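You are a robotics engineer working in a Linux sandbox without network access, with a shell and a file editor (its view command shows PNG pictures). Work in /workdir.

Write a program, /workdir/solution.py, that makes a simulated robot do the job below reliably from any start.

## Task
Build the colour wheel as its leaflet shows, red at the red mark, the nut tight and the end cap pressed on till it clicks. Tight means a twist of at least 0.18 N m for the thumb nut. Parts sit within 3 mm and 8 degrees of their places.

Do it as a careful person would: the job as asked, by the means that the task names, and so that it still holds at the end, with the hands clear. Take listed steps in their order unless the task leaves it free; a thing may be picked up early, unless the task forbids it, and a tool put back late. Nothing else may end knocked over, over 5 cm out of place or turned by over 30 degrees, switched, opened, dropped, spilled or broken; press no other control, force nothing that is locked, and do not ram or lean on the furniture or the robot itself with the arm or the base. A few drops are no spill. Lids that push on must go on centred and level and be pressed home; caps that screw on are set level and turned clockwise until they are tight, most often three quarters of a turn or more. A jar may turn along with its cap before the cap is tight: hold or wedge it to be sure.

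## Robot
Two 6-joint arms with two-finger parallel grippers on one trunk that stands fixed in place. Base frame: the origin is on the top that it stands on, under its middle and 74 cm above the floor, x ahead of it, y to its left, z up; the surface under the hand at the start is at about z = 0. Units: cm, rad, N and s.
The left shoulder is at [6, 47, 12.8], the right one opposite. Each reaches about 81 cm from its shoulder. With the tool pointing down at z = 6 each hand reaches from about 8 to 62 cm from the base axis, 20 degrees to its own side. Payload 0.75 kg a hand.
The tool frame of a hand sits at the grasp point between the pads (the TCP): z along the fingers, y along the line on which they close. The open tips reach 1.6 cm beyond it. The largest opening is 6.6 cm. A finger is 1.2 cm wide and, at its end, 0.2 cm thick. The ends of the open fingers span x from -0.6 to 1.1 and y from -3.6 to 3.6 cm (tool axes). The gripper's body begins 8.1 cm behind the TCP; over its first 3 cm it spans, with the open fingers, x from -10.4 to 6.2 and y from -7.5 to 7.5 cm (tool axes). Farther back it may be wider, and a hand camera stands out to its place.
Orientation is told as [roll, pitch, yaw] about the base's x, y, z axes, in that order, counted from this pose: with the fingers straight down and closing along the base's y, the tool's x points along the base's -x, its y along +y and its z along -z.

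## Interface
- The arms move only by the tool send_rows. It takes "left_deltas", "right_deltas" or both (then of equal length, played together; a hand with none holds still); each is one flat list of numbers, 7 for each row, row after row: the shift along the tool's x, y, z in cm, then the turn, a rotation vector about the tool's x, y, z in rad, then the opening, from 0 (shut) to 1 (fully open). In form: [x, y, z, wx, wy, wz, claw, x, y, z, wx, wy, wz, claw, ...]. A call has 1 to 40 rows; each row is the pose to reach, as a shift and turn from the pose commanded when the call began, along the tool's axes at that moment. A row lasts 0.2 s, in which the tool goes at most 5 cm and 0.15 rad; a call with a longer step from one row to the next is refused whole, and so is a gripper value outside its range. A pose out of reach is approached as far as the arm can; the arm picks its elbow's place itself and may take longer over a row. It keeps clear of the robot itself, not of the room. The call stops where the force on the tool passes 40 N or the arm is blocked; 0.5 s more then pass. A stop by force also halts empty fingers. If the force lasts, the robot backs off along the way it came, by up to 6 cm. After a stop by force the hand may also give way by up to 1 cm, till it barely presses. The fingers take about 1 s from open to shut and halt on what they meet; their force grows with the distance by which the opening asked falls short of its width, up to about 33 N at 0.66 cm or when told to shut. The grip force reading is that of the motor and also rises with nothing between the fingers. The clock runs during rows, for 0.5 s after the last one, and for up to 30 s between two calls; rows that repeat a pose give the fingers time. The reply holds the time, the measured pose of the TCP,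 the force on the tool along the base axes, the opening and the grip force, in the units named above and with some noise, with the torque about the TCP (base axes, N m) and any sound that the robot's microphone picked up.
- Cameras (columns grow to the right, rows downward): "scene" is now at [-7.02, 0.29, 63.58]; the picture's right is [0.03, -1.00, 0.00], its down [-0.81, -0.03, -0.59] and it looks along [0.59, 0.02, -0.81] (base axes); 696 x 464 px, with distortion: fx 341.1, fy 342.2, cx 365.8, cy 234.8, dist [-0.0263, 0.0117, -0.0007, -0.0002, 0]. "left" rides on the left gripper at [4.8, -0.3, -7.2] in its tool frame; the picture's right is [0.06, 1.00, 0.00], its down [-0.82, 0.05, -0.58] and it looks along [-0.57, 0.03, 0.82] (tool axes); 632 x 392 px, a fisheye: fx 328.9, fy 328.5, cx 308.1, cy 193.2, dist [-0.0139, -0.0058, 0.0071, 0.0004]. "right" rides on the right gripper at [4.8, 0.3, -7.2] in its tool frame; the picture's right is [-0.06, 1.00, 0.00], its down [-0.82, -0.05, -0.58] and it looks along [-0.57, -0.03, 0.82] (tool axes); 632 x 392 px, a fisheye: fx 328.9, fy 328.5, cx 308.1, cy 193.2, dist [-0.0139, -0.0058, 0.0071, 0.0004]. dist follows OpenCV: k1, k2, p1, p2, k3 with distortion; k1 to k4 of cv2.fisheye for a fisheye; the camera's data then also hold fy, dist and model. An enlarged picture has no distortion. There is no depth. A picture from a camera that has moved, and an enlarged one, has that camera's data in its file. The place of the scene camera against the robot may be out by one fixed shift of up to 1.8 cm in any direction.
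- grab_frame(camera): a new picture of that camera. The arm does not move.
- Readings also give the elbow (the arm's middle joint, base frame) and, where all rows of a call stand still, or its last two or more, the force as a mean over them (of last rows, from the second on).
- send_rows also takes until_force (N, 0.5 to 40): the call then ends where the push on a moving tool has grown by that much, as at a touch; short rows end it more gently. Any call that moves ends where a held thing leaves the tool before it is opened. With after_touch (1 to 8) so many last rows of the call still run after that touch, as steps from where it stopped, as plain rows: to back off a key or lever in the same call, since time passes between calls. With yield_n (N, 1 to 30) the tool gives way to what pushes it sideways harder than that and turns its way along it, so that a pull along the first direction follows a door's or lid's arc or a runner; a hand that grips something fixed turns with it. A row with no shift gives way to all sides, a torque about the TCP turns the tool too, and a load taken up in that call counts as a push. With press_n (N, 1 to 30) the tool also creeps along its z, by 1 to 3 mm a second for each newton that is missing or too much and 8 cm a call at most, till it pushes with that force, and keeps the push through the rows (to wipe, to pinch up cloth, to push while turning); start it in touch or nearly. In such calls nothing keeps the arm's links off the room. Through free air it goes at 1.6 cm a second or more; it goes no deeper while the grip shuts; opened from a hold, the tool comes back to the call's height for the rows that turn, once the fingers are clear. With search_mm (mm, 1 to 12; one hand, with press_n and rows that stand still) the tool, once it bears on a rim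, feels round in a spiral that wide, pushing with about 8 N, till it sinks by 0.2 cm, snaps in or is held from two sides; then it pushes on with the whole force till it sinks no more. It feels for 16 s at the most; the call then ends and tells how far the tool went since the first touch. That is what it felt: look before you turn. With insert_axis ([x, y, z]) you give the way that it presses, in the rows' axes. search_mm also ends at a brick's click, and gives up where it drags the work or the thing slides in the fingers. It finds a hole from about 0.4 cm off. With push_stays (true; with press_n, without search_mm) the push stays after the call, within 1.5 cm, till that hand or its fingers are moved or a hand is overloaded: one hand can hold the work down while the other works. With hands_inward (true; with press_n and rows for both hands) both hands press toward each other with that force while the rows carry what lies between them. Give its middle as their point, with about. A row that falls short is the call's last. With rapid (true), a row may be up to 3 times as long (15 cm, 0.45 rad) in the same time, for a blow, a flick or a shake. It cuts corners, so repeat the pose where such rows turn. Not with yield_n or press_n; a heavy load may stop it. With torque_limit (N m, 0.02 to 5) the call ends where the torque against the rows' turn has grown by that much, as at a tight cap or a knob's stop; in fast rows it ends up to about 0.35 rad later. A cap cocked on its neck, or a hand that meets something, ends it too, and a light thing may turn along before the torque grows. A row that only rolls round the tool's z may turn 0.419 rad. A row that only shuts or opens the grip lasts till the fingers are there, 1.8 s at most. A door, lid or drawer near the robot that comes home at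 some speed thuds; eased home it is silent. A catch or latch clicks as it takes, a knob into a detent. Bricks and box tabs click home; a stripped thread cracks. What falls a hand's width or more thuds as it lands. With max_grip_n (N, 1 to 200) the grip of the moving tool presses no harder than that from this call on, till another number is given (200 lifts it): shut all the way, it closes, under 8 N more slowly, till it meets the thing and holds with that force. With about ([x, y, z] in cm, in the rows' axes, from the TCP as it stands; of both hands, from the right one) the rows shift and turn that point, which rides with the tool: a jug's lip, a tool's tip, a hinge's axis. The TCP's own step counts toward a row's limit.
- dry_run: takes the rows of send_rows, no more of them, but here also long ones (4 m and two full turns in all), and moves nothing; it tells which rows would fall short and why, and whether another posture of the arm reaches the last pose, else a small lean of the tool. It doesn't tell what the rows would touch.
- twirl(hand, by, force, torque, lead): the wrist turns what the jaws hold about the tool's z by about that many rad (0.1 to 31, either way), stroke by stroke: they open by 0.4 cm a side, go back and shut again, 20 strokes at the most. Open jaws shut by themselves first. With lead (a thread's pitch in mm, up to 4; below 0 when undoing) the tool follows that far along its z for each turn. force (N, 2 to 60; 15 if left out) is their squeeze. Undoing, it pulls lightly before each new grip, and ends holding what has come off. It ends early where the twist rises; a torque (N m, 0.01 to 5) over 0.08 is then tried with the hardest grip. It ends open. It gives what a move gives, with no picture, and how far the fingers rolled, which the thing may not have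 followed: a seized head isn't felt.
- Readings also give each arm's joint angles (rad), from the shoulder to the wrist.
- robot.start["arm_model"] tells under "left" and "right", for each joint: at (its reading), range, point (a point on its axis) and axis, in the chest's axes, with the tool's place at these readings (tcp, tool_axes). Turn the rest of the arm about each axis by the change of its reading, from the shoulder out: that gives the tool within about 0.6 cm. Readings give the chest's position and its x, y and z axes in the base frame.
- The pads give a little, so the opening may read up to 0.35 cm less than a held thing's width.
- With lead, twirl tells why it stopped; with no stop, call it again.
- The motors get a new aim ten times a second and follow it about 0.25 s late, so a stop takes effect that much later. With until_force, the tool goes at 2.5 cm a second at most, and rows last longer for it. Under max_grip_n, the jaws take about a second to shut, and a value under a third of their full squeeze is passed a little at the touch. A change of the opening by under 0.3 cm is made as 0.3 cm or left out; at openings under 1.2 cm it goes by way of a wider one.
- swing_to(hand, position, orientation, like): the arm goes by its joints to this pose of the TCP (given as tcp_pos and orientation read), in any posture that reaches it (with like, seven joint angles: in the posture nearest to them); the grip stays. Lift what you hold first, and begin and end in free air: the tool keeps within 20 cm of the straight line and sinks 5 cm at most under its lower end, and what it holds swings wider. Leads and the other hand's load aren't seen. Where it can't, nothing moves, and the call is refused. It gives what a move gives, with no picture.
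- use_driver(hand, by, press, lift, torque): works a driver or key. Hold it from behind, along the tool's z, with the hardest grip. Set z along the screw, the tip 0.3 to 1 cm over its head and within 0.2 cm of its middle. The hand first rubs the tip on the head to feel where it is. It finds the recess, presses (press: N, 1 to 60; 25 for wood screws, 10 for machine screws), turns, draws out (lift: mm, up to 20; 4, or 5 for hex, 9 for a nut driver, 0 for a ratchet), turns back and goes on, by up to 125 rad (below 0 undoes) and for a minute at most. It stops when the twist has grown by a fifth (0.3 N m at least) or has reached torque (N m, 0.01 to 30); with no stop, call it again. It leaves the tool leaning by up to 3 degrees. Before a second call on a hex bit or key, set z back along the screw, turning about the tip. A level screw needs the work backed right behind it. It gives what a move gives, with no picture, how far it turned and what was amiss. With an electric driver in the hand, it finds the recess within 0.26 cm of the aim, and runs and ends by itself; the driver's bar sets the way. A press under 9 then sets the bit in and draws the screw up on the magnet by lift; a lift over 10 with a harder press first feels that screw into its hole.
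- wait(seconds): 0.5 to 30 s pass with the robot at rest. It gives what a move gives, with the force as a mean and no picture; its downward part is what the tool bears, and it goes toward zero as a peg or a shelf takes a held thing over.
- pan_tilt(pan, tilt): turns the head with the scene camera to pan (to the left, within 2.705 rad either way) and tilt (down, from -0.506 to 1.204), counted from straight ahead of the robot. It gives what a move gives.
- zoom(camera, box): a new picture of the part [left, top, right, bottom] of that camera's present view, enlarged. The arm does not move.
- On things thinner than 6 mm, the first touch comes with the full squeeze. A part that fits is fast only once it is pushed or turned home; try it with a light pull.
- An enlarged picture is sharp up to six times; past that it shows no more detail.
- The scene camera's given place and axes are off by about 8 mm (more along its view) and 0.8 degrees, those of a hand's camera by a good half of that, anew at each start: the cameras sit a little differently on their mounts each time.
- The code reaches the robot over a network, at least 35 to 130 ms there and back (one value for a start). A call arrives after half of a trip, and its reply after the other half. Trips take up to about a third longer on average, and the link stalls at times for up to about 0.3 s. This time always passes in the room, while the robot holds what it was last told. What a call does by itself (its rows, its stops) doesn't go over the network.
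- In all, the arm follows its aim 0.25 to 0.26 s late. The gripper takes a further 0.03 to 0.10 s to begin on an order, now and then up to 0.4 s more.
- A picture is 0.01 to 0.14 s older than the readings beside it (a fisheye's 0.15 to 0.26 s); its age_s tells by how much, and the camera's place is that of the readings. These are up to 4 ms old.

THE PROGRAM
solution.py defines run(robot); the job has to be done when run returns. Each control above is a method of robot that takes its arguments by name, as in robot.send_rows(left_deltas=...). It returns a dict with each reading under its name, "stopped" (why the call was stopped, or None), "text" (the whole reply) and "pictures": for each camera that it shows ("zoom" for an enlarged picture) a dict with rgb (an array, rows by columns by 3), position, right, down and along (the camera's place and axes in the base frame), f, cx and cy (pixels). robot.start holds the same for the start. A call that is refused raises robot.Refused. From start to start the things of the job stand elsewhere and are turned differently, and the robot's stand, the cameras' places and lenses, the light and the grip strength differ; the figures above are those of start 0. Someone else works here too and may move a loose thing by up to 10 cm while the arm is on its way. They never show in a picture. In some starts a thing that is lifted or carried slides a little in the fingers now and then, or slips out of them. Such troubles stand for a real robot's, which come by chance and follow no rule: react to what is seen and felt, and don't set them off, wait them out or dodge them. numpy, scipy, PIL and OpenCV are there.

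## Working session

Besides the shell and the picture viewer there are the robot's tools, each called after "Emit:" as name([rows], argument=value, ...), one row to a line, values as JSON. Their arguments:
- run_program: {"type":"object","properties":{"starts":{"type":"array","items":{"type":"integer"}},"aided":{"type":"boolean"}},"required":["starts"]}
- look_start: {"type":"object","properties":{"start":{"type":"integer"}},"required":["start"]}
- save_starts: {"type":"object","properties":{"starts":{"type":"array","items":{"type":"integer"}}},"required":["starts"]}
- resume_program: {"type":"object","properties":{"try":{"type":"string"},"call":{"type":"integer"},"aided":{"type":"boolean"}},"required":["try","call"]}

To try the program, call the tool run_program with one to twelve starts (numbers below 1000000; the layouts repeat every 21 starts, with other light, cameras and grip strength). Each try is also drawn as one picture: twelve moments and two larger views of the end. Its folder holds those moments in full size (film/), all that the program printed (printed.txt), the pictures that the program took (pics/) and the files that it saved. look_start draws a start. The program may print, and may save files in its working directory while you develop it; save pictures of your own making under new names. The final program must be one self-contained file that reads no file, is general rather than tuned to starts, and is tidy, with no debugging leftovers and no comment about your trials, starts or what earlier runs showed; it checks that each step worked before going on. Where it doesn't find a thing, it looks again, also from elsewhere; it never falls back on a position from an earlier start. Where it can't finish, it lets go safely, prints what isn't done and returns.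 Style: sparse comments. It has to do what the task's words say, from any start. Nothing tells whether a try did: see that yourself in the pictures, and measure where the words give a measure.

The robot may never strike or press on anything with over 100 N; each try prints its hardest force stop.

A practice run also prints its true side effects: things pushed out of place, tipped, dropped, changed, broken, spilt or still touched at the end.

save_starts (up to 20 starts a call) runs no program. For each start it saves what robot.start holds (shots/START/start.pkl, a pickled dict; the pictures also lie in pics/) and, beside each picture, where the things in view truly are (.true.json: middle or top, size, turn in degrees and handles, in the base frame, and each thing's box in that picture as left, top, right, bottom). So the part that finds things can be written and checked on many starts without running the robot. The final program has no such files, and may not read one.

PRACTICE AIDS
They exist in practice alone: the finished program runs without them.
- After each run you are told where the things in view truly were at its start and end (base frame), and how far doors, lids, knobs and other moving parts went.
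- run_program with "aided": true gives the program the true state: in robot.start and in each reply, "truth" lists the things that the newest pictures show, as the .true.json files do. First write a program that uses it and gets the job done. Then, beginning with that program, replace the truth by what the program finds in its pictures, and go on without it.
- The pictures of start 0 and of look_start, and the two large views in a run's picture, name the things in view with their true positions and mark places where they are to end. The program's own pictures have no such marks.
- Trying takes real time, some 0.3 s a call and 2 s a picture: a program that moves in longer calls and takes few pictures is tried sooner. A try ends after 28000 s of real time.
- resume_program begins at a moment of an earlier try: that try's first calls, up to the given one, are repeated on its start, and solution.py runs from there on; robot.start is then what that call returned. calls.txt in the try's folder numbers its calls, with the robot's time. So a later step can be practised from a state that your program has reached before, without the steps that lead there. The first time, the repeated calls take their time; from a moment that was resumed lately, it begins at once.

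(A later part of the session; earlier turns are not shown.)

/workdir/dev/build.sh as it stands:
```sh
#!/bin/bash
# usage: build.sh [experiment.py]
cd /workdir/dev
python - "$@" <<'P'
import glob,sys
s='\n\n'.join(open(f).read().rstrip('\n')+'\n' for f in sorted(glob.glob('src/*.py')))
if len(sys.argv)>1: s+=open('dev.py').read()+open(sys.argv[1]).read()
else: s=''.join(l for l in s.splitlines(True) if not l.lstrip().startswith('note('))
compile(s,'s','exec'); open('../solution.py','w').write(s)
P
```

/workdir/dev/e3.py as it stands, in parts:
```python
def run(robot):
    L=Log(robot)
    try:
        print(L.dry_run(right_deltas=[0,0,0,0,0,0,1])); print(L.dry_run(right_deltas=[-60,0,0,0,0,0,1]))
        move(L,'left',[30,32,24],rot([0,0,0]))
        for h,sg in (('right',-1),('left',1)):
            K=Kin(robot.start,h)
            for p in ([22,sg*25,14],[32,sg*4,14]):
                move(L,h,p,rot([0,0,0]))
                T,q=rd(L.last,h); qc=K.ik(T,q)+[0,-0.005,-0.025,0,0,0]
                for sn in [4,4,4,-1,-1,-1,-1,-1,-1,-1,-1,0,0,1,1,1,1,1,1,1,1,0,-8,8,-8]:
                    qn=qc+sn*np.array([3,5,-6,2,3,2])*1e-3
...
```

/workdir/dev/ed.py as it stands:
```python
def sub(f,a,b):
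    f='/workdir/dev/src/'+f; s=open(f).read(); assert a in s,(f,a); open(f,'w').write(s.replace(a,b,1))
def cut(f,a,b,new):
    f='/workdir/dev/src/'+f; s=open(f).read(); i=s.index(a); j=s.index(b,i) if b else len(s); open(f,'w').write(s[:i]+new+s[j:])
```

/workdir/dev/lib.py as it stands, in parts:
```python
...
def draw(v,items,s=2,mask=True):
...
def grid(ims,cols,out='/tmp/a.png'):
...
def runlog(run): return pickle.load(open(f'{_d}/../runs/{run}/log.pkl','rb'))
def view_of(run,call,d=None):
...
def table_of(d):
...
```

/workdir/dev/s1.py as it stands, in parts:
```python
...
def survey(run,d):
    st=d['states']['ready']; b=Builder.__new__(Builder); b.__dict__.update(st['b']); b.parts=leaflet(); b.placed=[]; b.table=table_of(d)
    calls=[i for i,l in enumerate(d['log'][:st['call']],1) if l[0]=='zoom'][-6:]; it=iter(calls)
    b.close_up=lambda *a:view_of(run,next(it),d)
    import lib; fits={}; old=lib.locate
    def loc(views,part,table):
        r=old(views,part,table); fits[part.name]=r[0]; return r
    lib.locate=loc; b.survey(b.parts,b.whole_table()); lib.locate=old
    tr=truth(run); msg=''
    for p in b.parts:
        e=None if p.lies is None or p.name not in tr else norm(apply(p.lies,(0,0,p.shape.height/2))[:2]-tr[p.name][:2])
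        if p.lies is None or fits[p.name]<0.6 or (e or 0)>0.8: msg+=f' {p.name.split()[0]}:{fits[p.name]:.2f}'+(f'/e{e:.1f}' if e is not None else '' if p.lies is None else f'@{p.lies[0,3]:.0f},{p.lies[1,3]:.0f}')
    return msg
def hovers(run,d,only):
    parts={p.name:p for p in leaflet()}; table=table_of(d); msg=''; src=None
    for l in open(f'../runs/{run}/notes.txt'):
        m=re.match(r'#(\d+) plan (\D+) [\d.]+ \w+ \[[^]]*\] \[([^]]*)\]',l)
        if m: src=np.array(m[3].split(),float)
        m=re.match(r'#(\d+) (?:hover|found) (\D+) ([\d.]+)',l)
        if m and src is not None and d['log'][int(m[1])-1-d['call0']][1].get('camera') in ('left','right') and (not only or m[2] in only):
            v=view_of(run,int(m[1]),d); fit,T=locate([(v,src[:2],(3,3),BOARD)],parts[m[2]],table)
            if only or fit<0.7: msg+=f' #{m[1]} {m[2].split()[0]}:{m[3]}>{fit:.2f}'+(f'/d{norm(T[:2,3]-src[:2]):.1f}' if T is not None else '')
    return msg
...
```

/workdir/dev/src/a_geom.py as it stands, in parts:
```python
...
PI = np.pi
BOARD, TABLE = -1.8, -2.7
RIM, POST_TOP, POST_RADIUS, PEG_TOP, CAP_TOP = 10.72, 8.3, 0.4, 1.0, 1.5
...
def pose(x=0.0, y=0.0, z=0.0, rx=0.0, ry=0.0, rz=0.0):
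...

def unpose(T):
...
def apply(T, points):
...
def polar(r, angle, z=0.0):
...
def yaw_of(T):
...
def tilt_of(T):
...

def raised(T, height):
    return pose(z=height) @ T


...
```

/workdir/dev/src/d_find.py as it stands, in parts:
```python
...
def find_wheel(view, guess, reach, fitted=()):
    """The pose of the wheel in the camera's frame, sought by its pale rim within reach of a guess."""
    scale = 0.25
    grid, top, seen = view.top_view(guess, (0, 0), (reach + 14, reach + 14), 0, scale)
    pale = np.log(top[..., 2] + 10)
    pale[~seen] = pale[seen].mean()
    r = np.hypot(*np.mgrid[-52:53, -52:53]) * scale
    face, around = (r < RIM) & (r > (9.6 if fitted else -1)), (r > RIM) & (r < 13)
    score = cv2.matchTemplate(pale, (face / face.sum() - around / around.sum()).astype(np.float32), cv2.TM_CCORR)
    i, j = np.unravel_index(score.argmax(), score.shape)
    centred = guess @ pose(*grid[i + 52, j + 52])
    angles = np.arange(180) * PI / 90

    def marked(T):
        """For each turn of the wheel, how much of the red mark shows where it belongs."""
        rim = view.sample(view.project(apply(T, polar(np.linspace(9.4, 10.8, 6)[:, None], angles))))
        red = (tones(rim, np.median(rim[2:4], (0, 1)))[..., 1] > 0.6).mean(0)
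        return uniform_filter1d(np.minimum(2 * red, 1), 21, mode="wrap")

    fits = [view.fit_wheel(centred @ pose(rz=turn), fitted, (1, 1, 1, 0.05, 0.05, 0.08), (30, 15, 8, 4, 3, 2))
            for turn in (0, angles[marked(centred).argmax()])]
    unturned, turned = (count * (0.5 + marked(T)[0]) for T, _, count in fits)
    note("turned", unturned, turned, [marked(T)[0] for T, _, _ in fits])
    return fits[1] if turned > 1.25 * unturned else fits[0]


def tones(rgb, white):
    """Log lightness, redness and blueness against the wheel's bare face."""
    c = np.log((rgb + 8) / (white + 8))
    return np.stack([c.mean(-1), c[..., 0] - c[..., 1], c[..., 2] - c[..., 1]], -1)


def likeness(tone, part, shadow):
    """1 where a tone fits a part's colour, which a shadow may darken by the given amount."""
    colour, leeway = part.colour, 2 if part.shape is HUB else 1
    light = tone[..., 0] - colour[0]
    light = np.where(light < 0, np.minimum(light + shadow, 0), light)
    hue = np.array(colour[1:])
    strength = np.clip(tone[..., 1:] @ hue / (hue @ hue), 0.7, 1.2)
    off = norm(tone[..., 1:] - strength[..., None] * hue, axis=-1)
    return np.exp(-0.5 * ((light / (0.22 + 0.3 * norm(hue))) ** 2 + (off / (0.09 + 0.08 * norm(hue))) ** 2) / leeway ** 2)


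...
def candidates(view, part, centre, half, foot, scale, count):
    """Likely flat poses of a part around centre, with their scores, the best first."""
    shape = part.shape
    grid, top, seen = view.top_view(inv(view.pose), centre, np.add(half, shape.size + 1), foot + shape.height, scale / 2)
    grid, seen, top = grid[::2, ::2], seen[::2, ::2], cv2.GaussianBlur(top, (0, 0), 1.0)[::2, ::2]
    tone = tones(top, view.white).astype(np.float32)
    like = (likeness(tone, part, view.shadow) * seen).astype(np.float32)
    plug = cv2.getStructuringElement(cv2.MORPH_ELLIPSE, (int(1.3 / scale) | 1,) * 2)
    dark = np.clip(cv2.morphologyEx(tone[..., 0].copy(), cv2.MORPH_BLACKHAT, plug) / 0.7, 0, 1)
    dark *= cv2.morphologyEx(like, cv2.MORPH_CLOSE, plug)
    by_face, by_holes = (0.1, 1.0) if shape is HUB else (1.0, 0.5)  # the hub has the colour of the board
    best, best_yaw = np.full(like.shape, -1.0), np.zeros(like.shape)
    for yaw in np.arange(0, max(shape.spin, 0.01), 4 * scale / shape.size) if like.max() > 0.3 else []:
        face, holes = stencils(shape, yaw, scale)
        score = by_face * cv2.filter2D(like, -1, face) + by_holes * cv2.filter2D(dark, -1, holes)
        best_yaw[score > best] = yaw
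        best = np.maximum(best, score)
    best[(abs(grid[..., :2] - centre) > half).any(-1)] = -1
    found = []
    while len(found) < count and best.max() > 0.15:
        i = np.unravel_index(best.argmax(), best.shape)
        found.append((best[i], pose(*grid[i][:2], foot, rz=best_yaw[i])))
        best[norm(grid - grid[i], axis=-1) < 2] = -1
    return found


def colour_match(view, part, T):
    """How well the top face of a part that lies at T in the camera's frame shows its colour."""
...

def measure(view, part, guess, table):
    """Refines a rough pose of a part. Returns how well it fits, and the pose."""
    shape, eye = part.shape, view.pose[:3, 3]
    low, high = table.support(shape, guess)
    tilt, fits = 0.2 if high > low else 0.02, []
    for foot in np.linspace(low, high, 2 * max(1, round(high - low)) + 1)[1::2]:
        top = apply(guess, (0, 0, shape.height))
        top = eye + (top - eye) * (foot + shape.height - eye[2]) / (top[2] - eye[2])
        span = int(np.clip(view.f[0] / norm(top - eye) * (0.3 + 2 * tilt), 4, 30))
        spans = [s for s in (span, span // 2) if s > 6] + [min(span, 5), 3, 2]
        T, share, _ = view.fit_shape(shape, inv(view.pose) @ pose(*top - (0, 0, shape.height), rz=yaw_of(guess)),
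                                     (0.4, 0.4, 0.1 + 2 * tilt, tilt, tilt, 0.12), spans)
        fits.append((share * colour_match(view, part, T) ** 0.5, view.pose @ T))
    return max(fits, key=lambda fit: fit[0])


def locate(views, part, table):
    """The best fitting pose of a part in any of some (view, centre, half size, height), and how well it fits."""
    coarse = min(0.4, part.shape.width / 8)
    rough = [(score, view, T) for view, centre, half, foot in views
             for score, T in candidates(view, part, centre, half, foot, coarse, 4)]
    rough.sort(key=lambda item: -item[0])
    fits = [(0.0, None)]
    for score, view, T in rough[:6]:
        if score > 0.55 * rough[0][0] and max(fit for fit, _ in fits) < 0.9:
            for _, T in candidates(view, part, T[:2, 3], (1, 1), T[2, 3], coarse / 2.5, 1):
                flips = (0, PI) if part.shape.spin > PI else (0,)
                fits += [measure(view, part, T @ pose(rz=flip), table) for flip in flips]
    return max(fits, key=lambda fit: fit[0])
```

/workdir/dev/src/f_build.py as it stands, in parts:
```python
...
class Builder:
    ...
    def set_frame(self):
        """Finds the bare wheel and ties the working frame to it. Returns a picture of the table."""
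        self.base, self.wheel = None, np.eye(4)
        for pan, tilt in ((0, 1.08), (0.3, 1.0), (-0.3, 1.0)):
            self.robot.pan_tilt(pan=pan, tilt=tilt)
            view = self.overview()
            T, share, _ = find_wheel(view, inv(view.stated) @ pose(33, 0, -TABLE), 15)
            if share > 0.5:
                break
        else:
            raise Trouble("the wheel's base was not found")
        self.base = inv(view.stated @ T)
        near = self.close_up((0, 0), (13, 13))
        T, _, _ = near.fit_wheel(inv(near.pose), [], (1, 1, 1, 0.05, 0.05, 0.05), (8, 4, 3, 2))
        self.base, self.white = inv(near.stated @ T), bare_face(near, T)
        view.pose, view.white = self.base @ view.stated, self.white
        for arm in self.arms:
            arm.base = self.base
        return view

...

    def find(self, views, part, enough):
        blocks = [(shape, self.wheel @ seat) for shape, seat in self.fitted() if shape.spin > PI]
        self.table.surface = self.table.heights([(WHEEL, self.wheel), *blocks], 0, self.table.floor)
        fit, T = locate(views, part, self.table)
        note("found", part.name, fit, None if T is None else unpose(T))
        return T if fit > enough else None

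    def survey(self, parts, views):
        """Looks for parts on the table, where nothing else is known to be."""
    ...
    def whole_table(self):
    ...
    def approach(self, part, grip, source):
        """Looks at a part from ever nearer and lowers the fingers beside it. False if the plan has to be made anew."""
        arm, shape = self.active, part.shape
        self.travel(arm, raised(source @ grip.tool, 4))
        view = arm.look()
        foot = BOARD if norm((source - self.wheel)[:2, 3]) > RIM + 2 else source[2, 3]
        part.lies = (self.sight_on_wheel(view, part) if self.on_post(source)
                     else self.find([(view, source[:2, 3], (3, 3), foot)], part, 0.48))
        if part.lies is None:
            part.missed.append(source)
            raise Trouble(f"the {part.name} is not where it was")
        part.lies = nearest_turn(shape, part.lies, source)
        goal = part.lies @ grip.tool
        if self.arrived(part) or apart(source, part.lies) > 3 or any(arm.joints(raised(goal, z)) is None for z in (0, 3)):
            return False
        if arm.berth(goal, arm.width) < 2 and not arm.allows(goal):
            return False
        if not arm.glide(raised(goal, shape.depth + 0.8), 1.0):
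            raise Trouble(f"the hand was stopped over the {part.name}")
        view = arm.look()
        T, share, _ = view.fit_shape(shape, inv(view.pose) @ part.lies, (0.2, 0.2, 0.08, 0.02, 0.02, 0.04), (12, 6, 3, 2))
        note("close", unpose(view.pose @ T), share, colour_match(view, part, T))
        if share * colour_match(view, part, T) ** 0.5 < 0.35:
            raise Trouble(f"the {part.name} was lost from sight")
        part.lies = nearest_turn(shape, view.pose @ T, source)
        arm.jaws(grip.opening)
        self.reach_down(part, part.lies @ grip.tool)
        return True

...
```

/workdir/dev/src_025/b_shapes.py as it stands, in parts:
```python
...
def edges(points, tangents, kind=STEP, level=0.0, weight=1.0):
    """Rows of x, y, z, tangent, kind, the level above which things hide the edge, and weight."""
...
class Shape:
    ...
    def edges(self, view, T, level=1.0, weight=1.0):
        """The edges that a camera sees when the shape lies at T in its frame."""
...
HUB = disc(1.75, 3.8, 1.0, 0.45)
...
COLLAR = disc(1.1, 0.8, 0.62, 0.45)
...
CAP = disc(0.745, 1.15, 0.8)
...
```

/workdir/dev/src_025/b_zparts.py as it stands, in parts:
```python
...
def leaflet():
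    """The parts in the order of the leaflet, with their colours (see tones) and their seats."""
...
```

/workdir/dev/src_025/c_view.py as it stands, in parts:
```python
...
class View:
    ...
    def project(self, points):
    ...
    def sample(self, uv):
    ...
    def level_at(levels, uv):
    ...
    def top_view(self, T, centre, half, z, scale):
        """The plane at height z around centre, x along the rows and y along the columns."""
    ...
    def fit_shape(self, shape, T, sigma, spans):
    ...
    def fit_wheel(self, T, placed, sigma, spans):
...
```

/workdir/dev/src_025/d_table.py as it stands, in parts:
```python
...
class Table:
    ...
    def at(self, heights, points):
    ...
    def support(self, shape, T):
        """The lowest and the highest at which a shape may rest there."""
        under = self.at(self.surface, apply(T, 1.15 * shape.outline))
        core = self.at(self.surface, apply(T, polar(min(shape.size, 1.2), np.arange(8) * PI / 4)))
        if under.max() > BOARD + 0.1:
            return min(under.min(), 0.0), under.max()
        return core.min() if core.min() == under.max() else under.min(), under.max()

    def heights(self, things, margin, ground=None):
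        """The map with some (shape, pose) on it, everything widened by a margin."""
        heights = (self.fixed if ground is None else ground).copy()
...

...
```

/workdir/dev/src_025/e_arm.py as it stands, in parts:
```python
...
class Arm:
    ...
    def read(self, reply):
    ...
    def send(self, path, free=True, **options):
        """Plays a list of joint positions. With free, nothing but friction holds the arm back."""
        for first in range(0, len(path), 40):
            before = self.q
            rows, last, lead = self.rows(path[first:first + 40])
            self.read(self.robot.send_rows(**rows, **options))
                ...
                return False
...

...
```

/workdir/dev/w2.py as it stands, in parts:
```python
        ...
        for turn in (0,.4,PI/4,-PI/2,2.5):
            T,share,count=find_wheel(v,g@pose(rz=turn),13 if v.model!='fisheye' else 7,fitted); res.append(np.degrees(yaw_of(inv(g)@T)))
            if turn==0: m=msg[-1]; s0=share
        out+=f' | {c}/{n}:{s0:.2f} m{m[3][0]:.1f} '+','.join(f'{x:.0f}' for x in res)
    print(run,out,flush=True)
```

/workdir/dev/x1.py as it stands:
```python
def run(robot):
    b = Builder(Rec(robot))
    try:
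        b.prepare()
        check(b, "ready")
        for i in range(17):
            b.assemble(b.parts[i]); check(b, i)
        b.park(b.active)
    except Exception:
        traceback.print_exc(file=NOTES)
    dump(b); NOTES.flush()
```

View /tmp/a.png

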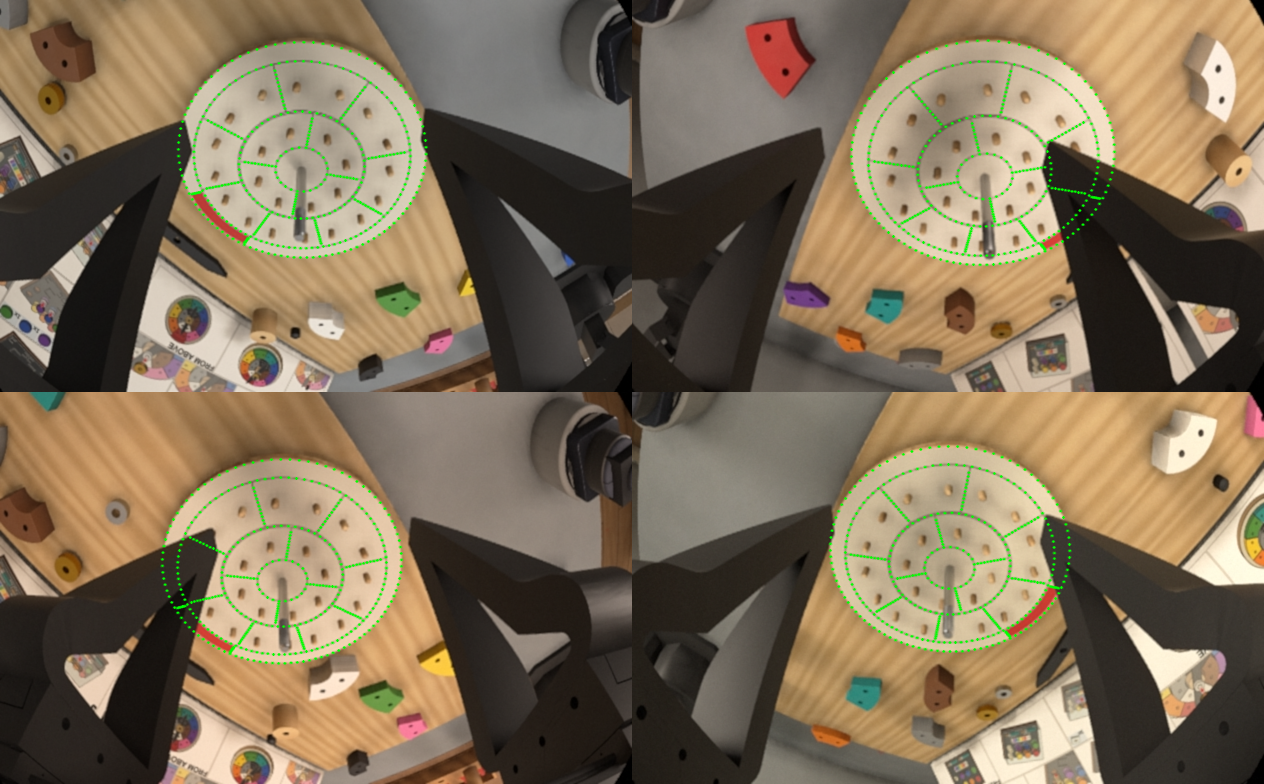

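```bash
cd /workdir/dev; export OMP_NUM_THREADS=1 OPENBLAS_NUM_THREADS=1; python - <<'P'
from ed import *
cut('d_find.py','''    centred = guess @ pose(*grid''','''def tones(''','''    angles = np.arange(180) * PI / 90

    def marked(T):
        """For each turn of the wheel, how much of the red mark shows where it belongs, or may be hidden there."""
        uv = view.project(apply(T, polar(np.linspace(9.4, 10.8, 6)[:, None], angles)))
        rim = view.sample(uv)
        red = tones(rim, np.median(rim[2:4], (0, 1)))[..., 1] > 0.6
        red = np.maximum(red, 0.35 * (view.level_at(view.levels, uv) > 0))
        return uniform_filter1d(np.minimum(2 * red.mean(0), 1), 21, mode="wrap")

    def refine(T):
        T, share, count = view.fit_wheel(T, fitted, (1, 1, 1, 0.05, 0.05, 0.08), (30, 15, 8, 4, 3, 2))
        return T, share, count * (0.5 + marked(T)[0])

    unturned = refine(guess @ pose(*grid[i + 52, j + 52]))
    turned = refine(unturned[0] @ pose(rz=angles[marked(unturned[0]).argmax()]))
    return (turned if turned[2] > 1.25 * unturned[2] or unturned[1] < 0.75 * turned[1] else unturned)[:2]


''')
s=open('src/f_build.py').read().replace('T, share, _ = find_wheel','T, share = find_wheel'); open('src/f_build.py','w').write(s)
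P
sed -i 's/T,share,count=find_wheel/T,share=find_wheel/; s/m=msg\[-1\]; //; s/ m{m\[3\]\[0\]:.1f}//' w2.py
(python w2.py ../runs/025* > /tmp/pa.txt 2>&1 & python w2.py ../runs/024_start{9,17,6} ../runs/020* > /tmp/pb.txt 2>&1; wait); cat /tmp/pa.txt /tmp/pb.txt | sed 's/-0/0/g; s/0,0,0,0,0/ok/g'
```

```text
025_start10  | 4/0:0.84 ok | 7/0:0.92 ok | 17/0:0.85 ok | 20/0:0.93 ok | 33/0:0.92 ok | 45/0:0.86 ok
025_start11  | 4/0:0.84 ok | 7/0:0.85 -2,-2,-2,-2,-2 | 20/0:0.98 -2,-2,-2,-2,-2 | 32/0:0.83 ok
025_start12  | 4/0:0.80 0,10,0,0,0 | 7/0:0.92 1,1,1,1,1 | 20/0:0.91 1,1,1,1,1 | 32/0:0.80 ok | 58/0:0.77 0,-116,0,0,0 | 73/0:0.75 0,15,0,0,0 | 92/0:0.79 ok | 459/10:0.88 0,13,0,0,0
025_start15  | 4/0:0.86 ok | 7/0:0.89 ok | 20/0:0.92 -4,-4,-4,-4,-4 | 32/0:0.87 ok | 248/6:0.86 ok | 269/6:0.85 ok | 471/11:0.82 -2,-2,-2,-2,-2 | 579/14:0.82 -2,-2,-2,-2,-2 | 729/16:0.82 -2,-2,-2,-2,-2
025_start23  | 4/0:0.87 ok | 7/0:0.90 -1,-1,-1,-1,-1 | 20/0:0.91 -1,-1,-1,-1,-1 | 32/0:0.86 ok | 200/5:0.88 ok | 220/5:0.88 ok
024_start9  | 4/0:0.87 ok | 7/0:0.89 -1,-1,-1,-1,-1 | 20/0:0.86 -2,-137,-2,-2,-158 | 32/0:0.86 ok | 205/5:0.89 ok | 231/5:0.89 ok | 263/5:0.89 ok
024_start17  | 4/0:0.76 ok | 7/0:0.91 1,1,1,1,1 | 20/0:0.88 ok | 32/0:0.77 ok
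024_start6  | 4/0:0.86 ok | 7/0:0.91 -2,-2,-2,-2,-2 | 20/0:0.91 ok | 32/0:0.84 ok | 118/2:0.89 ok
020_start1  | 4/0:0.76 1,1,1,1,1 | 7/0:0.91 -3,-3,-3,-3,-3 | 20/0:0.91 -1,-1,-1,-1,-1 | 32/0:0.76 0,21,0,0,0 | 381/8:0.86 1,1,1,1,1 | 586/11:0.85 -2,-2,-2,-2,-2
020_start2  | 4/0:0.86 ok | 7/0:0.93 -1,-1,-1,-1,-1 | 20/0:0.92 -1,-1,-1,-1,-1 | 32/0:0.85 ok
020_start6  | 4/0:0.86 ok | 7/0:0.91 -2,-2,-2,-2,-2 | 20/0:0.91 ok | 32/0:0.86 ok | 396/7:0.87 -1,-1,-1,-1,-1 | 428/7:0.88 -1,-1,-1,-1,-1
020_start7  | 4/0:0.83 ok | 7/0:0.91 -1,-1,-1,-1,-1 | 20/0:0.92 ok | 32/0:0.85 ok
```

```bash
cd /workdir/dev; export OMP_NUM_THREADS=1 OPENBLAS_NUM_THREADS=1; python - <<'P'
from ed import *
cut('d_find.py','''        return T, share, count * (0.5''','''def tones(''','''        as_guessed = abs(yaw_of(inv(guess) @ T)) < 0.2
        fits.append((share * count * (0.5 + marked(T)[0]) * (1.3 if as_guessed else 1), T, share))
        return T

    fits = []
    for turn in (0, 0.3, -0.3):
        T = refine(guess @ pose(*grid[i + 52, j + 52], rz=turn))
        refine(T @ pose(rz=angles[marked(T).argmax()]))
        _, T, share = max(fits, key=first)
        if share > 0.7:
            break
    return T, share


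''')
sub('a_geom.py','''def raised(T, height):''','''def first(items):
    return items[0]


def raised(T, height):''')
import re
for f in ('d_find.py','f_build.py','d_table.py'):
    s=open('src/'+f).read(); s=re.sub(r'key=lambda (fit|plan|item): \1\[0\]\)',r'key=first)',s); open('src/'+f,'w').write(s)
s=open('src/e_arm.py').read().replace('for first in range(0, len(path), 40)','for begin in range(0, len(path), 40)').replace('path[first:first + 40]','path[begin:begin + 40]'); open('src/e_arm.py','w').write(s)
# collar highlight, leaning parts, known pose as a candidate
sub('d_find.py','''    light = np.where(light < 0, np.minimum(light + shadow, 0), light)
''','''    light = np.where(light < 0, np.minimum(light + shadow, 0), light * (0.4 if part.shape is COLLAR else 1))
''')
cut('d_find.py','def measure(','def locate(','''def measure(view, part, guess, sigma):
    """Refines a rough pose of a part. Returns how well it fits, and the pose."""
    span = int(np.clip(view.f[0] / norm((guess - view.pose)[:3, 3]) * (0.3 + 2 * sigma), 4, 30))
    spans = [s for s in (span, span // 2) if s > 6] + [min(span, 5), 3, 2]
    T, share, _ = view.fit_shape(part.shape, inv(view.pose) @ guess, (0.4, 0.4, 0.1 + 2 * sigma, sigma, sigma, 0.12), spans)
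    return share * colour_match(view, part, T) ** 0.5, view.pose @ T


def rests(view, shape, flat, table):
    """Ways in which a shape may rest, with their uncertainty, if its top shows where it would at a flat pose."""
    eye, top = view.pose[:3, 3], apply(flat, (0, 0, shape.height))
    low, high, slope = table.support(shape, flat)
    ways = [(foot, 0) for foot in np.linspace(low, high, 2 * max(1, round(high - low)) + 1)[1::2]]
    ways += [(low + 0.5 * (high - low), steep) for steep in (1, 1.7) if high > low]
    for foot, steep in ways:
        centre = eye + (top - eye) * (foot + shape.height - eye[2]) / (top[2] - eye[2])
        tilt = pose(*centre, *np.clip(steep * np.cross(slope, (0, 0, 1)), -0.7, 0.7))
        yield tilt @ pose(z=-shape.height, rz=yaw_of(flat)), 0.2 if high > low else 0.02


''')
cut('d_find.py','''    fits = [(0.0, None)]
''',None,'''    fits = [(0.0, None)] + [measure(view, part, guess, 0.02 + tilt_of(guess) / 2) for view, *_ in views if guess is not None]
    for score, view, T in rough[:6]:
        if score > 0.55 * rough[0][0] and max(map(first, fits)) < 0.9:
            for _, T in candidates(view, part, T[:2, 3], (1, 1), T[2, 3], coarse / 2.5, 1):
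                for flip in (0, PI) if part.shape.spin > PI else (0,):
                    fits += [measure(view, part, *rest) for rest in rests(view, part.shape, T @ pose(rz=flip), table)]
    return max(fits, key=first)
''')
sub('d_find.py','def locate(views, part, table):','def locate(views, part, table, guess=None):')
cut('d_table.py','''        """The lowest and the highest at which''','''    def heights(''','''        """The lowest and the highest at which a shape may rest there, and the slope of the ground."""
        around = apply(T, 1.15 * shape.outline)
        under = self.at(self.surface, around)
        core = self.at(self.surface, apply(T, polar(min(shape.size, 1.2), np.arange(8) * PI / 4)))
        slope = np.linalg.lstsq(around - around.mean(0), under - under.mean(), rcond=1e-3)[0] * (1, 1, 0)
        if under.max() > BOARD + 0.1:
            return min(under.min(), 0.0), under.max(), slope
        return core.min() if core.min() == under.max() else under.min(), under.max(), slope

''')
sub('f_build.py','def find(self, views, part, enough):','def find(self, views, part, enough, guess=None):')
sub('f_build.py','locate(views, part, self.table)','locate(views, part, self.table, guess)')
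sub('f_build.py','foot)], part, 0.48))','foot)], part, 0.48, source))')
P
sed -i 's/def loc(views,part,table):/def loc(views,part,table,g=None):/; s/fit,T=locate(\[(v,src\[:2\],(3,3),BOARD)\],parts\[m\[2\]\],table)/table.surface=table.heights([(WHEEL,np.eye(4))],0,table.floor); fit,T=locate([(v,src[:2],(3,3),BOARD)],parts[m[2]],table,pose(*src[:3],*np.radians(src[3:])))/' s1.py
(python w2.py ../runs/025_start12 ../runs/024_start9 > /tmp/pa.txt 2>&1;  python s1.py s ../runs/02[45]* >> /tmp/pa.txt 2>&1 & python s1.py h ../runs/02[45]* > /tmp/pb.txt 2>&1; wait); cat /tmp/pa.txt /tmp/pb.txt | sed 's/-0/0/g; s/0,0,0,0,0/ok/g'
```

```text
025_start12  | 4/0:0.80 ok | 7/0:0.92 1,1,1,1,1 | 20/0:0.91 1,1,1,1,1 | 32/0:0.80 ok | 58/0:0.77 ok | 73/0:0.75 ok | 92/0:0.79 ok | 459/10:0.88 ok
024_start9  | 4/0:0.87 ok | 7/0:0.89 -1,-1,-1,-1,-1 | 20/0:0.86 -2,-137,-2,-2,-2 | 32/0:0.86 ok | 205/5:0.89 ok | 231/5:0.90 ok | 263/5:0.90 ok
024_start17 
024_start2 
024_start6 
024_start9  grey:0.36/e2.7 end:0.43@17,24
025_start10 
025_start11 
025_start12 
025_start15 
025_start23 
024_start17 
024_start2  #202 blue:0.12>0.59/d0.3 #217 blue:0.17>0.67/d0.3 #239 blue:0.0>0.00 #242 blue:0.0>0.00 #247 blue:0.0>0.00 #250 blue:0.0>0.00 #264 blue:0.13>0.66/d0.3 #279 blue:0.14>0.61/d0.3 #301 blue:0.0>0.00 #304 blue:0.0>0.00 #309 blue:0.0>0.00 #312 blue:0.0>0.00 #329 blue:0.0>0.00 #344 blue:0.0>0.45/d0.2 #366 blue:0.0>0.00 #369 blue:0.0>0.00 #374 blue:0.0>0.00 #377 blue:0.0>0.00 #392 blue:0.0>0.00 #676 pointer:0.68>0.68/d0.1 #717 collar:0.6>0.70/d0.0
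024_start6  #113 yellow:0.24>0.25/d4.6
024_start9  #200 blue:0.0>0.00 #226 blue:0.0>0.00 #248 blue:0.0>0.00 #251 blue:0.0>0.00 #256 blue:0.0>0.00 #259 blue:0.0>0.00
025_start10 
025_start11  #516 thumb:0.68>0.68/d0.1
025_start12 
025_start15  #589 collar:0.5>0.63/d0.0
025_start23  #530 pointer:0.63>0.63/d0.1
```

```bash
cd /workdir/dev; export OMP_NUM_THREADS=1 OPENBLAS_NUM_THREADS=1; grep -E "found (grey|end|coll|black)" ../runs/024_start9/notes.txt; python - <<'P'
from lib import *
d=runlog('024_start9'); ims=[]
for c in (36,38):
    v=view_of('024_start9',c,d); ims.append(draw(v,[],1,False)); print(v.white, v.image.shape)
    for p,xy in ((leaflet()[9],(14.1,-39.4)),(leaflet()[16],(17.04,23.76))):
        uv=v.project(apply(inv(v.pose),np.array([[[*xy,BOARD+p.shape.height]]])))
        print(p.name,uv,tones(v.sample(uv),v.white),p.colour)
grid(ims,2)
P
```

```text
#38 found grey block 0.36 [ 13.39 -36.8   -1.83   0.09   1.04 -45.58]
#38 found black block 0.97 [  9.53  35.03  -1.83   0.55  -0.44 -85.89]
#38 found collar 0.63 [  3.78 -16.19  -1.78   0.    -0.11   0.11]
#38 found end cap 0.43 [17.04 23.76 -1.81 -0.    0.03 -0.02]
#424 found grey block 0.84 [ 14.36 -39.38  -1.77   0.37  -0.41 -92.01]
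#428 found grey block 0.96 [ 14.36 -39.46  -1.74  -0.48  -0.68 -92.06]
#455 found black block 0.91 [  9.39  35.06  -1.95  -0.47   0.44 -86.14]
#565 found collar 0.83 [  3.83 -16.23  -1.81  -0.19   0.12  -0.05]
#731 found end cap 0.78 [18.07 24.2  -1.75 -0.07  0.01 -0.41]
[186.703 175.734 152.822] (460, 696, 3)
grey block [[[432.442 128.607]]] [[[-0.289 -0.048  0.069]]] (-0.49, -0.04, 0.07)
end cap [[[-454.658  111.835]]] [[[-0.223  0.123 -0.25 ]]] (-1.2, -0.01, 0.06)
[186.703 175.734 152.822] (460, 696, 3)
grey block [[[1412.101  132.038]]] [[[-0.138  0.13  -0.204]]] (-0.49, -0.04, 0.07)
end cap [[[555.195 115.837]]] [[[-1.038  0.029  0.054]]] (-1.2, -0.01, 0.06)
```

View /tmp/a.png

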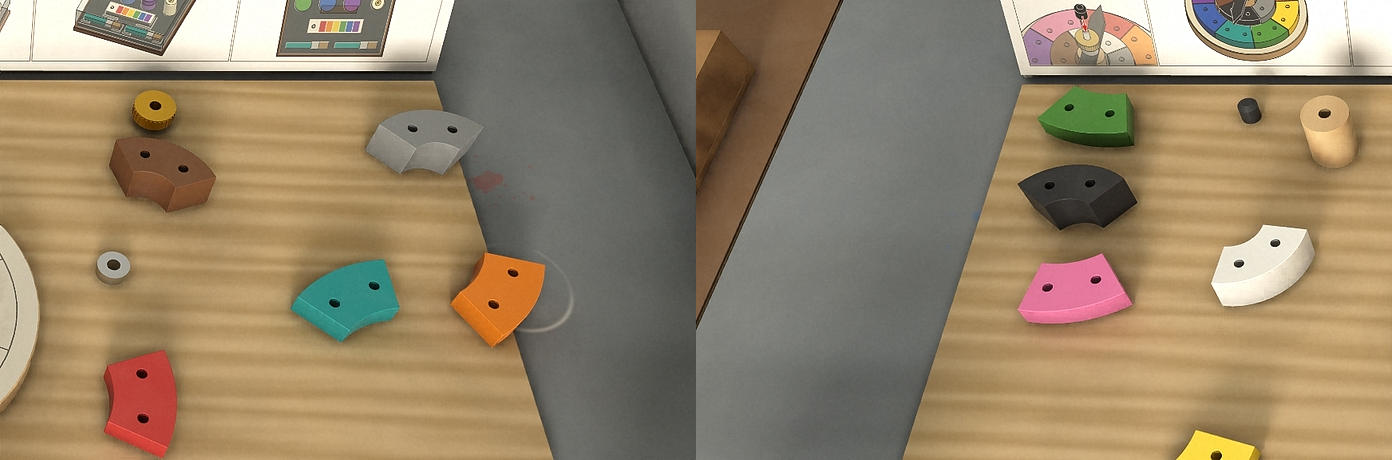

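```bash
cd /workdir/dev; export OMP_NUM_THREADS=1 OPENBLAS_NUM_THREADS=1; python - <<'P'
from ed import *
sub('d_find.py','''    grid, top, seen = view.top_view(inv(view.pose), centre, np.add(half, shape.size + 1), foot + shape.height, scale / 2)
''','''    z = foot + (CAP_TOP / 2 if shape is CAP else shape.height)
    grid, top, seen = view.top_view(inv(view.pose), centre, np.add(half, shape.size + 1), z, scale / 2)
''')
sub('d_find.py','(0.1, 1.0) if shape is HUB else (1.0, 0.5)','(0.1, 1.0) if shape is HUB else (0.8, 0.9 if shape.bore else 0)')
sub('d_find.py','''    for score, view, T in rough[:6]:
        if score > 0.55 * rough[0][0] and max(map(first, fits)) < 0.9:
''','''    for rank, (score, view, T) in enumerate(rough[:12]):
        if max(map(first, fits)) < (0.9 if rank < 5 and score > 0.6 * rough[0][0] else 0.55):
''')
sub('d_find.py','foot, coarse, 4)]','foot, coarse, 5)]')
P
sed -i 's/fits\[p.name\]<0.6 /fits[p.name]<0.72 /' s1.py
time (python s1.py s ../runs/02[045]* ../runs/01[89]* > /tmp/pa.txt 2>&1 & python s1.py h ../runs/02[05]* ../runs/024_start{6,17} > /tmp/pb.txt 2>&1; wait); cat /tmp/pa.txt /tmp/pb.txt
```

```text
Still running in the background as job /tmp/bash_jobs.1000/010f4311e70f (pid 6364).
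```

```bash
cat /tmp/bash_jobs.1000/010f4311e70f/stdout /tmp/bash_jobs.1000/010f4311e70f/stderr | cut -c1-400
```

```text
020_start1 
020_start2 
020_start6  end:0.46@20,24
020_start7 
024_start17 
024_start2 
024_start6  teal:0.54/e0.1 end:0.47@20,24
024_start9  end:0.45@17,24
025_start10 
025_start11 
025_start12 
025_start15  end:0.50@20,23
025_start23  teal:0.43/e0.2
018_start1 
018_start2  teal:0.54/e0.1
018_start3  orange:0.49/e0.2 teal:0.63/e0.2
018_start4 
019_start1 
019_start2  teal:0.47/e0.2
019_start6  teal:0.41/e0.2 end:0.48@21,30
019_start7  teal:0.51/e0.2
020_start1  #693 thumb:0.66>0.66/d0.0
020_start2 
020_start6  #413 pink:0.0>0.00 #416 pink:0.0>0.00 #421 pink:0.0>0.01/d0.1 #424 pink:0.0>0.00
020_start7 
025_start10 
025_start11  #516 thumb:0.68>0.68/d0.1
025_start12  #443 black:0.63>0.56/d0.7
025_start15  #589 collar:0.5>0.63/d0.0
025_start23  #530 pointer:0.63>0.63/d0.1
024_start6  #113 yellow:0.24>0.14/d3.4
024_start17 

real	12m15.533s
user	15m7.515s
sys	0m5.911s
```

```bash
cd /workdir/dev; export OMP_NUM_THREADS=1 OPENBLAS_NUM_THREADS=1; cat > s2.py <<'P'
from lib import *
import lib
ims=[]
for a in sys.argv[1:]:
    run,k=a.split(':'); d=runlog(run); st=d['states']['ready']; b=Builder.__new__(Builder); b.__dict__.update(st['b']); b.parts=leaflet(); b.placed=[]; b.table=table_of(d)
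    calls=[i for i,l in enumerate(d['log'][:st['call']],1) if l[0]=='zoom'][-6:]; it=iter(calls)
    b.close_up=lambda *a:view_of(run,next(it),d); p=b.parts[int(k)]; old=lib.measure; res=[]
    def m(view,part,g,s):
        r=old(view,part,g,s); res.append((r[0],view,g,r[1])); print('  ',unpose(g),round(r[0],2),unpose(r[1])); return r
    lib.measure=m; b.survey([p],b.whole_table()); lib.measure=old
    f,v,g,T=max(res,key=first); im=draw(v,[(inv(v.pose)@T,p.shape.edges(v,inv(v.pose)@T))],4,False); u=(v.project(apply(inv(v.pose)@T,(0,0,.7)))*4).astype(int)
    ims.append(im[max(u[1]-200,0):u[1]+200,max(u[0]-280,0):u[0]+280]); print(a, unpose(st['lies'][int(k)]))
grid(ims,3)
P
python s2.py 025_start23:4 025_start15:16 024_start9:16
```

```text
   [  1.068 -24.092  -1.8     0.      0.      1.709] 0.43 [  1.141 -24.051  -1.805  -0.      0.002   1.711]
   [  1.068 -24.092  -1.8     0.      0.     -1.433] 0.43 [  1.165 -24.184  -1.806  -0.005  -0.001  -1.464]
   [  0.188 -21.132  -1.8     0.      0.     -0.816] 0.32 [  0.253 -21.037  -1.795   0.003   0.007  -0.925]
   [  0.188 -21.132  -1.8     0.      0.      2.326] 0.2 [  0.181 -21.142  -1.8     0.      0.002   2.309]
   [  0.108 -24.972  -1.8     0.      0.      2.563] 0.27 [  0.114 -24.91   -1.821   0.013  -0.002   2.568]
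   [  0.108 -24.972  -1.8     0.      0.     -0.579] 0.2 [  0.223 -24.927  -1.793  -0.004  -0.001  -0.57 ]
   [ -0.132 -23.532  -1.8     0.      0.      0.854] 0.32 [ -0.082 -23.531  -1.817   0.009   0.001   0.86 ]
   [ -0.132 -23.532  -1.8    -0.     -0.     -2.287] 0.26 [  0.048 -23.625  -1.775  -0.001   0.     -2.27 ]
   [  2.508 -22.972  -1.8     0.      0.     -0.474] 0.25 [  2.526 -23.094  -1.805   0.003   0.008  -0.54 ]
   [  2.508 -22.972  -1.8     0.      0.      2.668] 0.31 [  2.581 -23.12   -1.784  -0.01   -0.005   2.646]
025_start23:4 [  1.525 -24.002  -1.837   0.013  -0.01   -1.427]
   [17.181 -5.782 -1.8    0.     0.     0.   ] 0.4 [16.949 -5.765 -1.824 -0.001  0.003  0.   ]
   [20.533 23.269 -1.8    0.     0.     0.   ] 0.5 [20.447 23.26  -1.804  0.001 -0.    -0.003]
   [16.548  5.877 -1.8    0.     0.     0.   ] 0.41 [16.357  5.833 -1.824 -0.002 -0.     0.   ]
   [18.615 44.428 -2.7    0.     0.     0.   ] 0.38 [18.305 44.47  -2.732 -0.001 -0.002  0.   ]
   [16.92   1.258 -1.8    0.     0.     0.   ] 0.44 [16.787  1.181 -1.816  0.     0.     0.002]
   [16.995 -1.163 -1.8    0.     0.     0.   ] 0.37 [16.894 -1.125 -1.807 -0.002 -0.001 -0.003]
   [14.76  39.436 -1.8    0.     0.     0.   ] 0.31 [14.669 39.311 -1.816  0.002  0.    -0.002]
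   [17.181 -4.851 -1.8    0.     0.     0.   ] 0.41 [17.098 -4.867 -1.807 -0.001 -0.    -0.   ]
   [16.686 44.126 -2.7    0.     0.     0.   ] 0.38 [16.477 43.959 -2.738  0.001  0.002 -0.002]
   [16.436 40.628 -1.8    0.     0.     0.   ] 0.18 [16.357 40.462 -1.821 -0.001 -0.001  0.002]
   [ 21.092 -31.22   -1.8     0.      0.      0.   ] 0.31 [ 21.    -31.318  -1.806  -0.     -0.004   0.   ]
   [ 13.642 -27.868  -1.8     0.      0.      0.   ] 0.3 [ 13.436 -27.723  -1.834  -0.001  -0.001   0.   ]
025_start15:16 [20.015 23.129 -1.787 -0.     0.003 -0.005]
   [17.032 -6.601 -1.8    0.     0.     0.   ] 0.31 [17.124 -6.482 -1.788 -0.004  0.004  0.001]
   [ 7.943 36.009 -1.8    0.     0.     0.   ] 0.44 [ 7.956 36.01  -1.795  0.001  0.005 -0.   ]
   [ 21.129 -21.237  -1.8     0.      0.      0.   ] 0.38 [ 21.027 -21.168  -1.812  -0.003  -0.008   0.   ]
   [21.129 33.625 -1.8    0.     0.     0.   ] 0.3 [20.997 33.547 -1.814  0.002 -0.004 -0.001]
   [21.129 36.903 -1.8    0.     0.     0.   ] 0.29 [21.356 36.888 -1.769  0.001 -0.003  0.001]
   [17.479 23.977 -1.8    0.     0.     0.   ] 0.45 [17.414 23.942 -1.808  0.002 -0.002 -0.001]
   [10.848 38.914 -1.8    0.     0.     0.   ] 0.57 [10.553 38.765 -1.84  -0.001 -0.    -0.001]
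024_start9:16 [17.037 23.761 -1.813 -0.     0.001 -0.   ]
```

View /tmp/a.png

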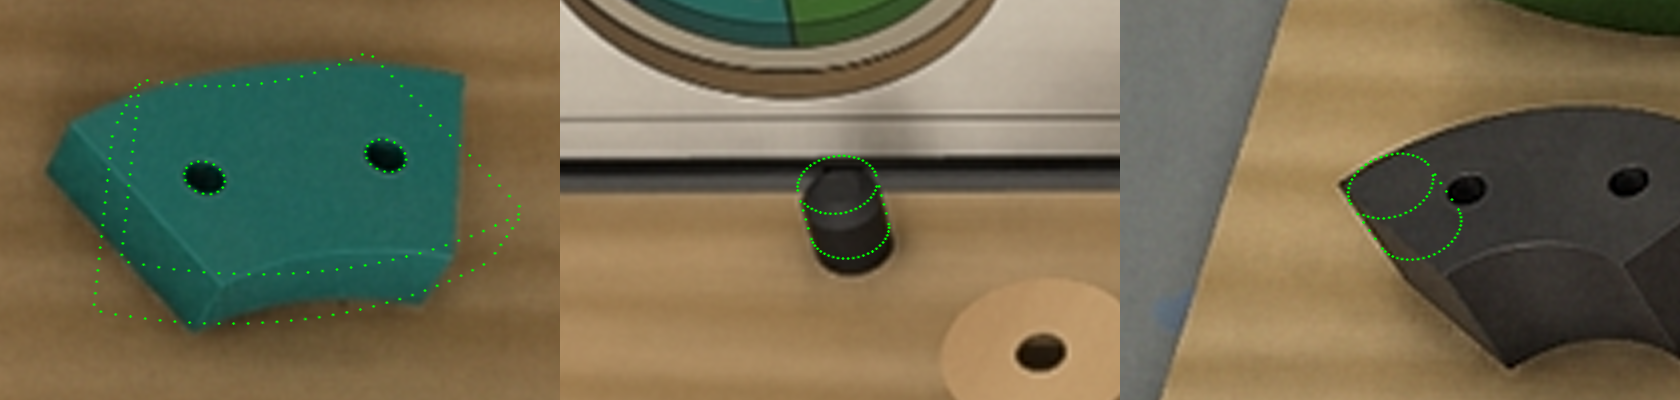

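```bash
cd /workdir/dev; export OMP_NUM_THREADS=1 OPENBLAS_NUM_THREADS=1; python - <<'P'
from ed import *
sub('d_find.py','(0.3 + 2 * sigma), 4, 30))','(0.8 + sigma), 7, 30))')
sub('d_find.py','''[s for s in (span, span // 2) if s > 6] + [min(span, 5), 3, 2]''','''[s for s in (span, span // 2) if s > 6] + [5, 3, 2]''')
P
time (timeout 550 python s1.py s ../runs/02[45]* > /tmp/pa.txt 2>&1 & timeout 550 python s1.py s ../runs/01[89]* ../runs/020* > /tmp/pb.txt 2>&1; wait); cat /tmp/pa.txt /tmp/pb.txt
```

```text
024_start17 
024_start2 
024_start6 
024_start9  end:0.72@18,24
025_start10 
025_start11 
025_start12 
025_start15 
025_start23 
018_start1 
018_start2 
018_start3 
018_start4 
019_start1 
019_start2 
019_start6 
019_start7 
020_start1 
020_start2 
020_start6 
020_start7 
real	6m57.692s
user	12m2.600s
sys	0m4.696s
```

```bash
cd /workdir/dev; ./build.sh x1.py
```

```text
(no output)
```

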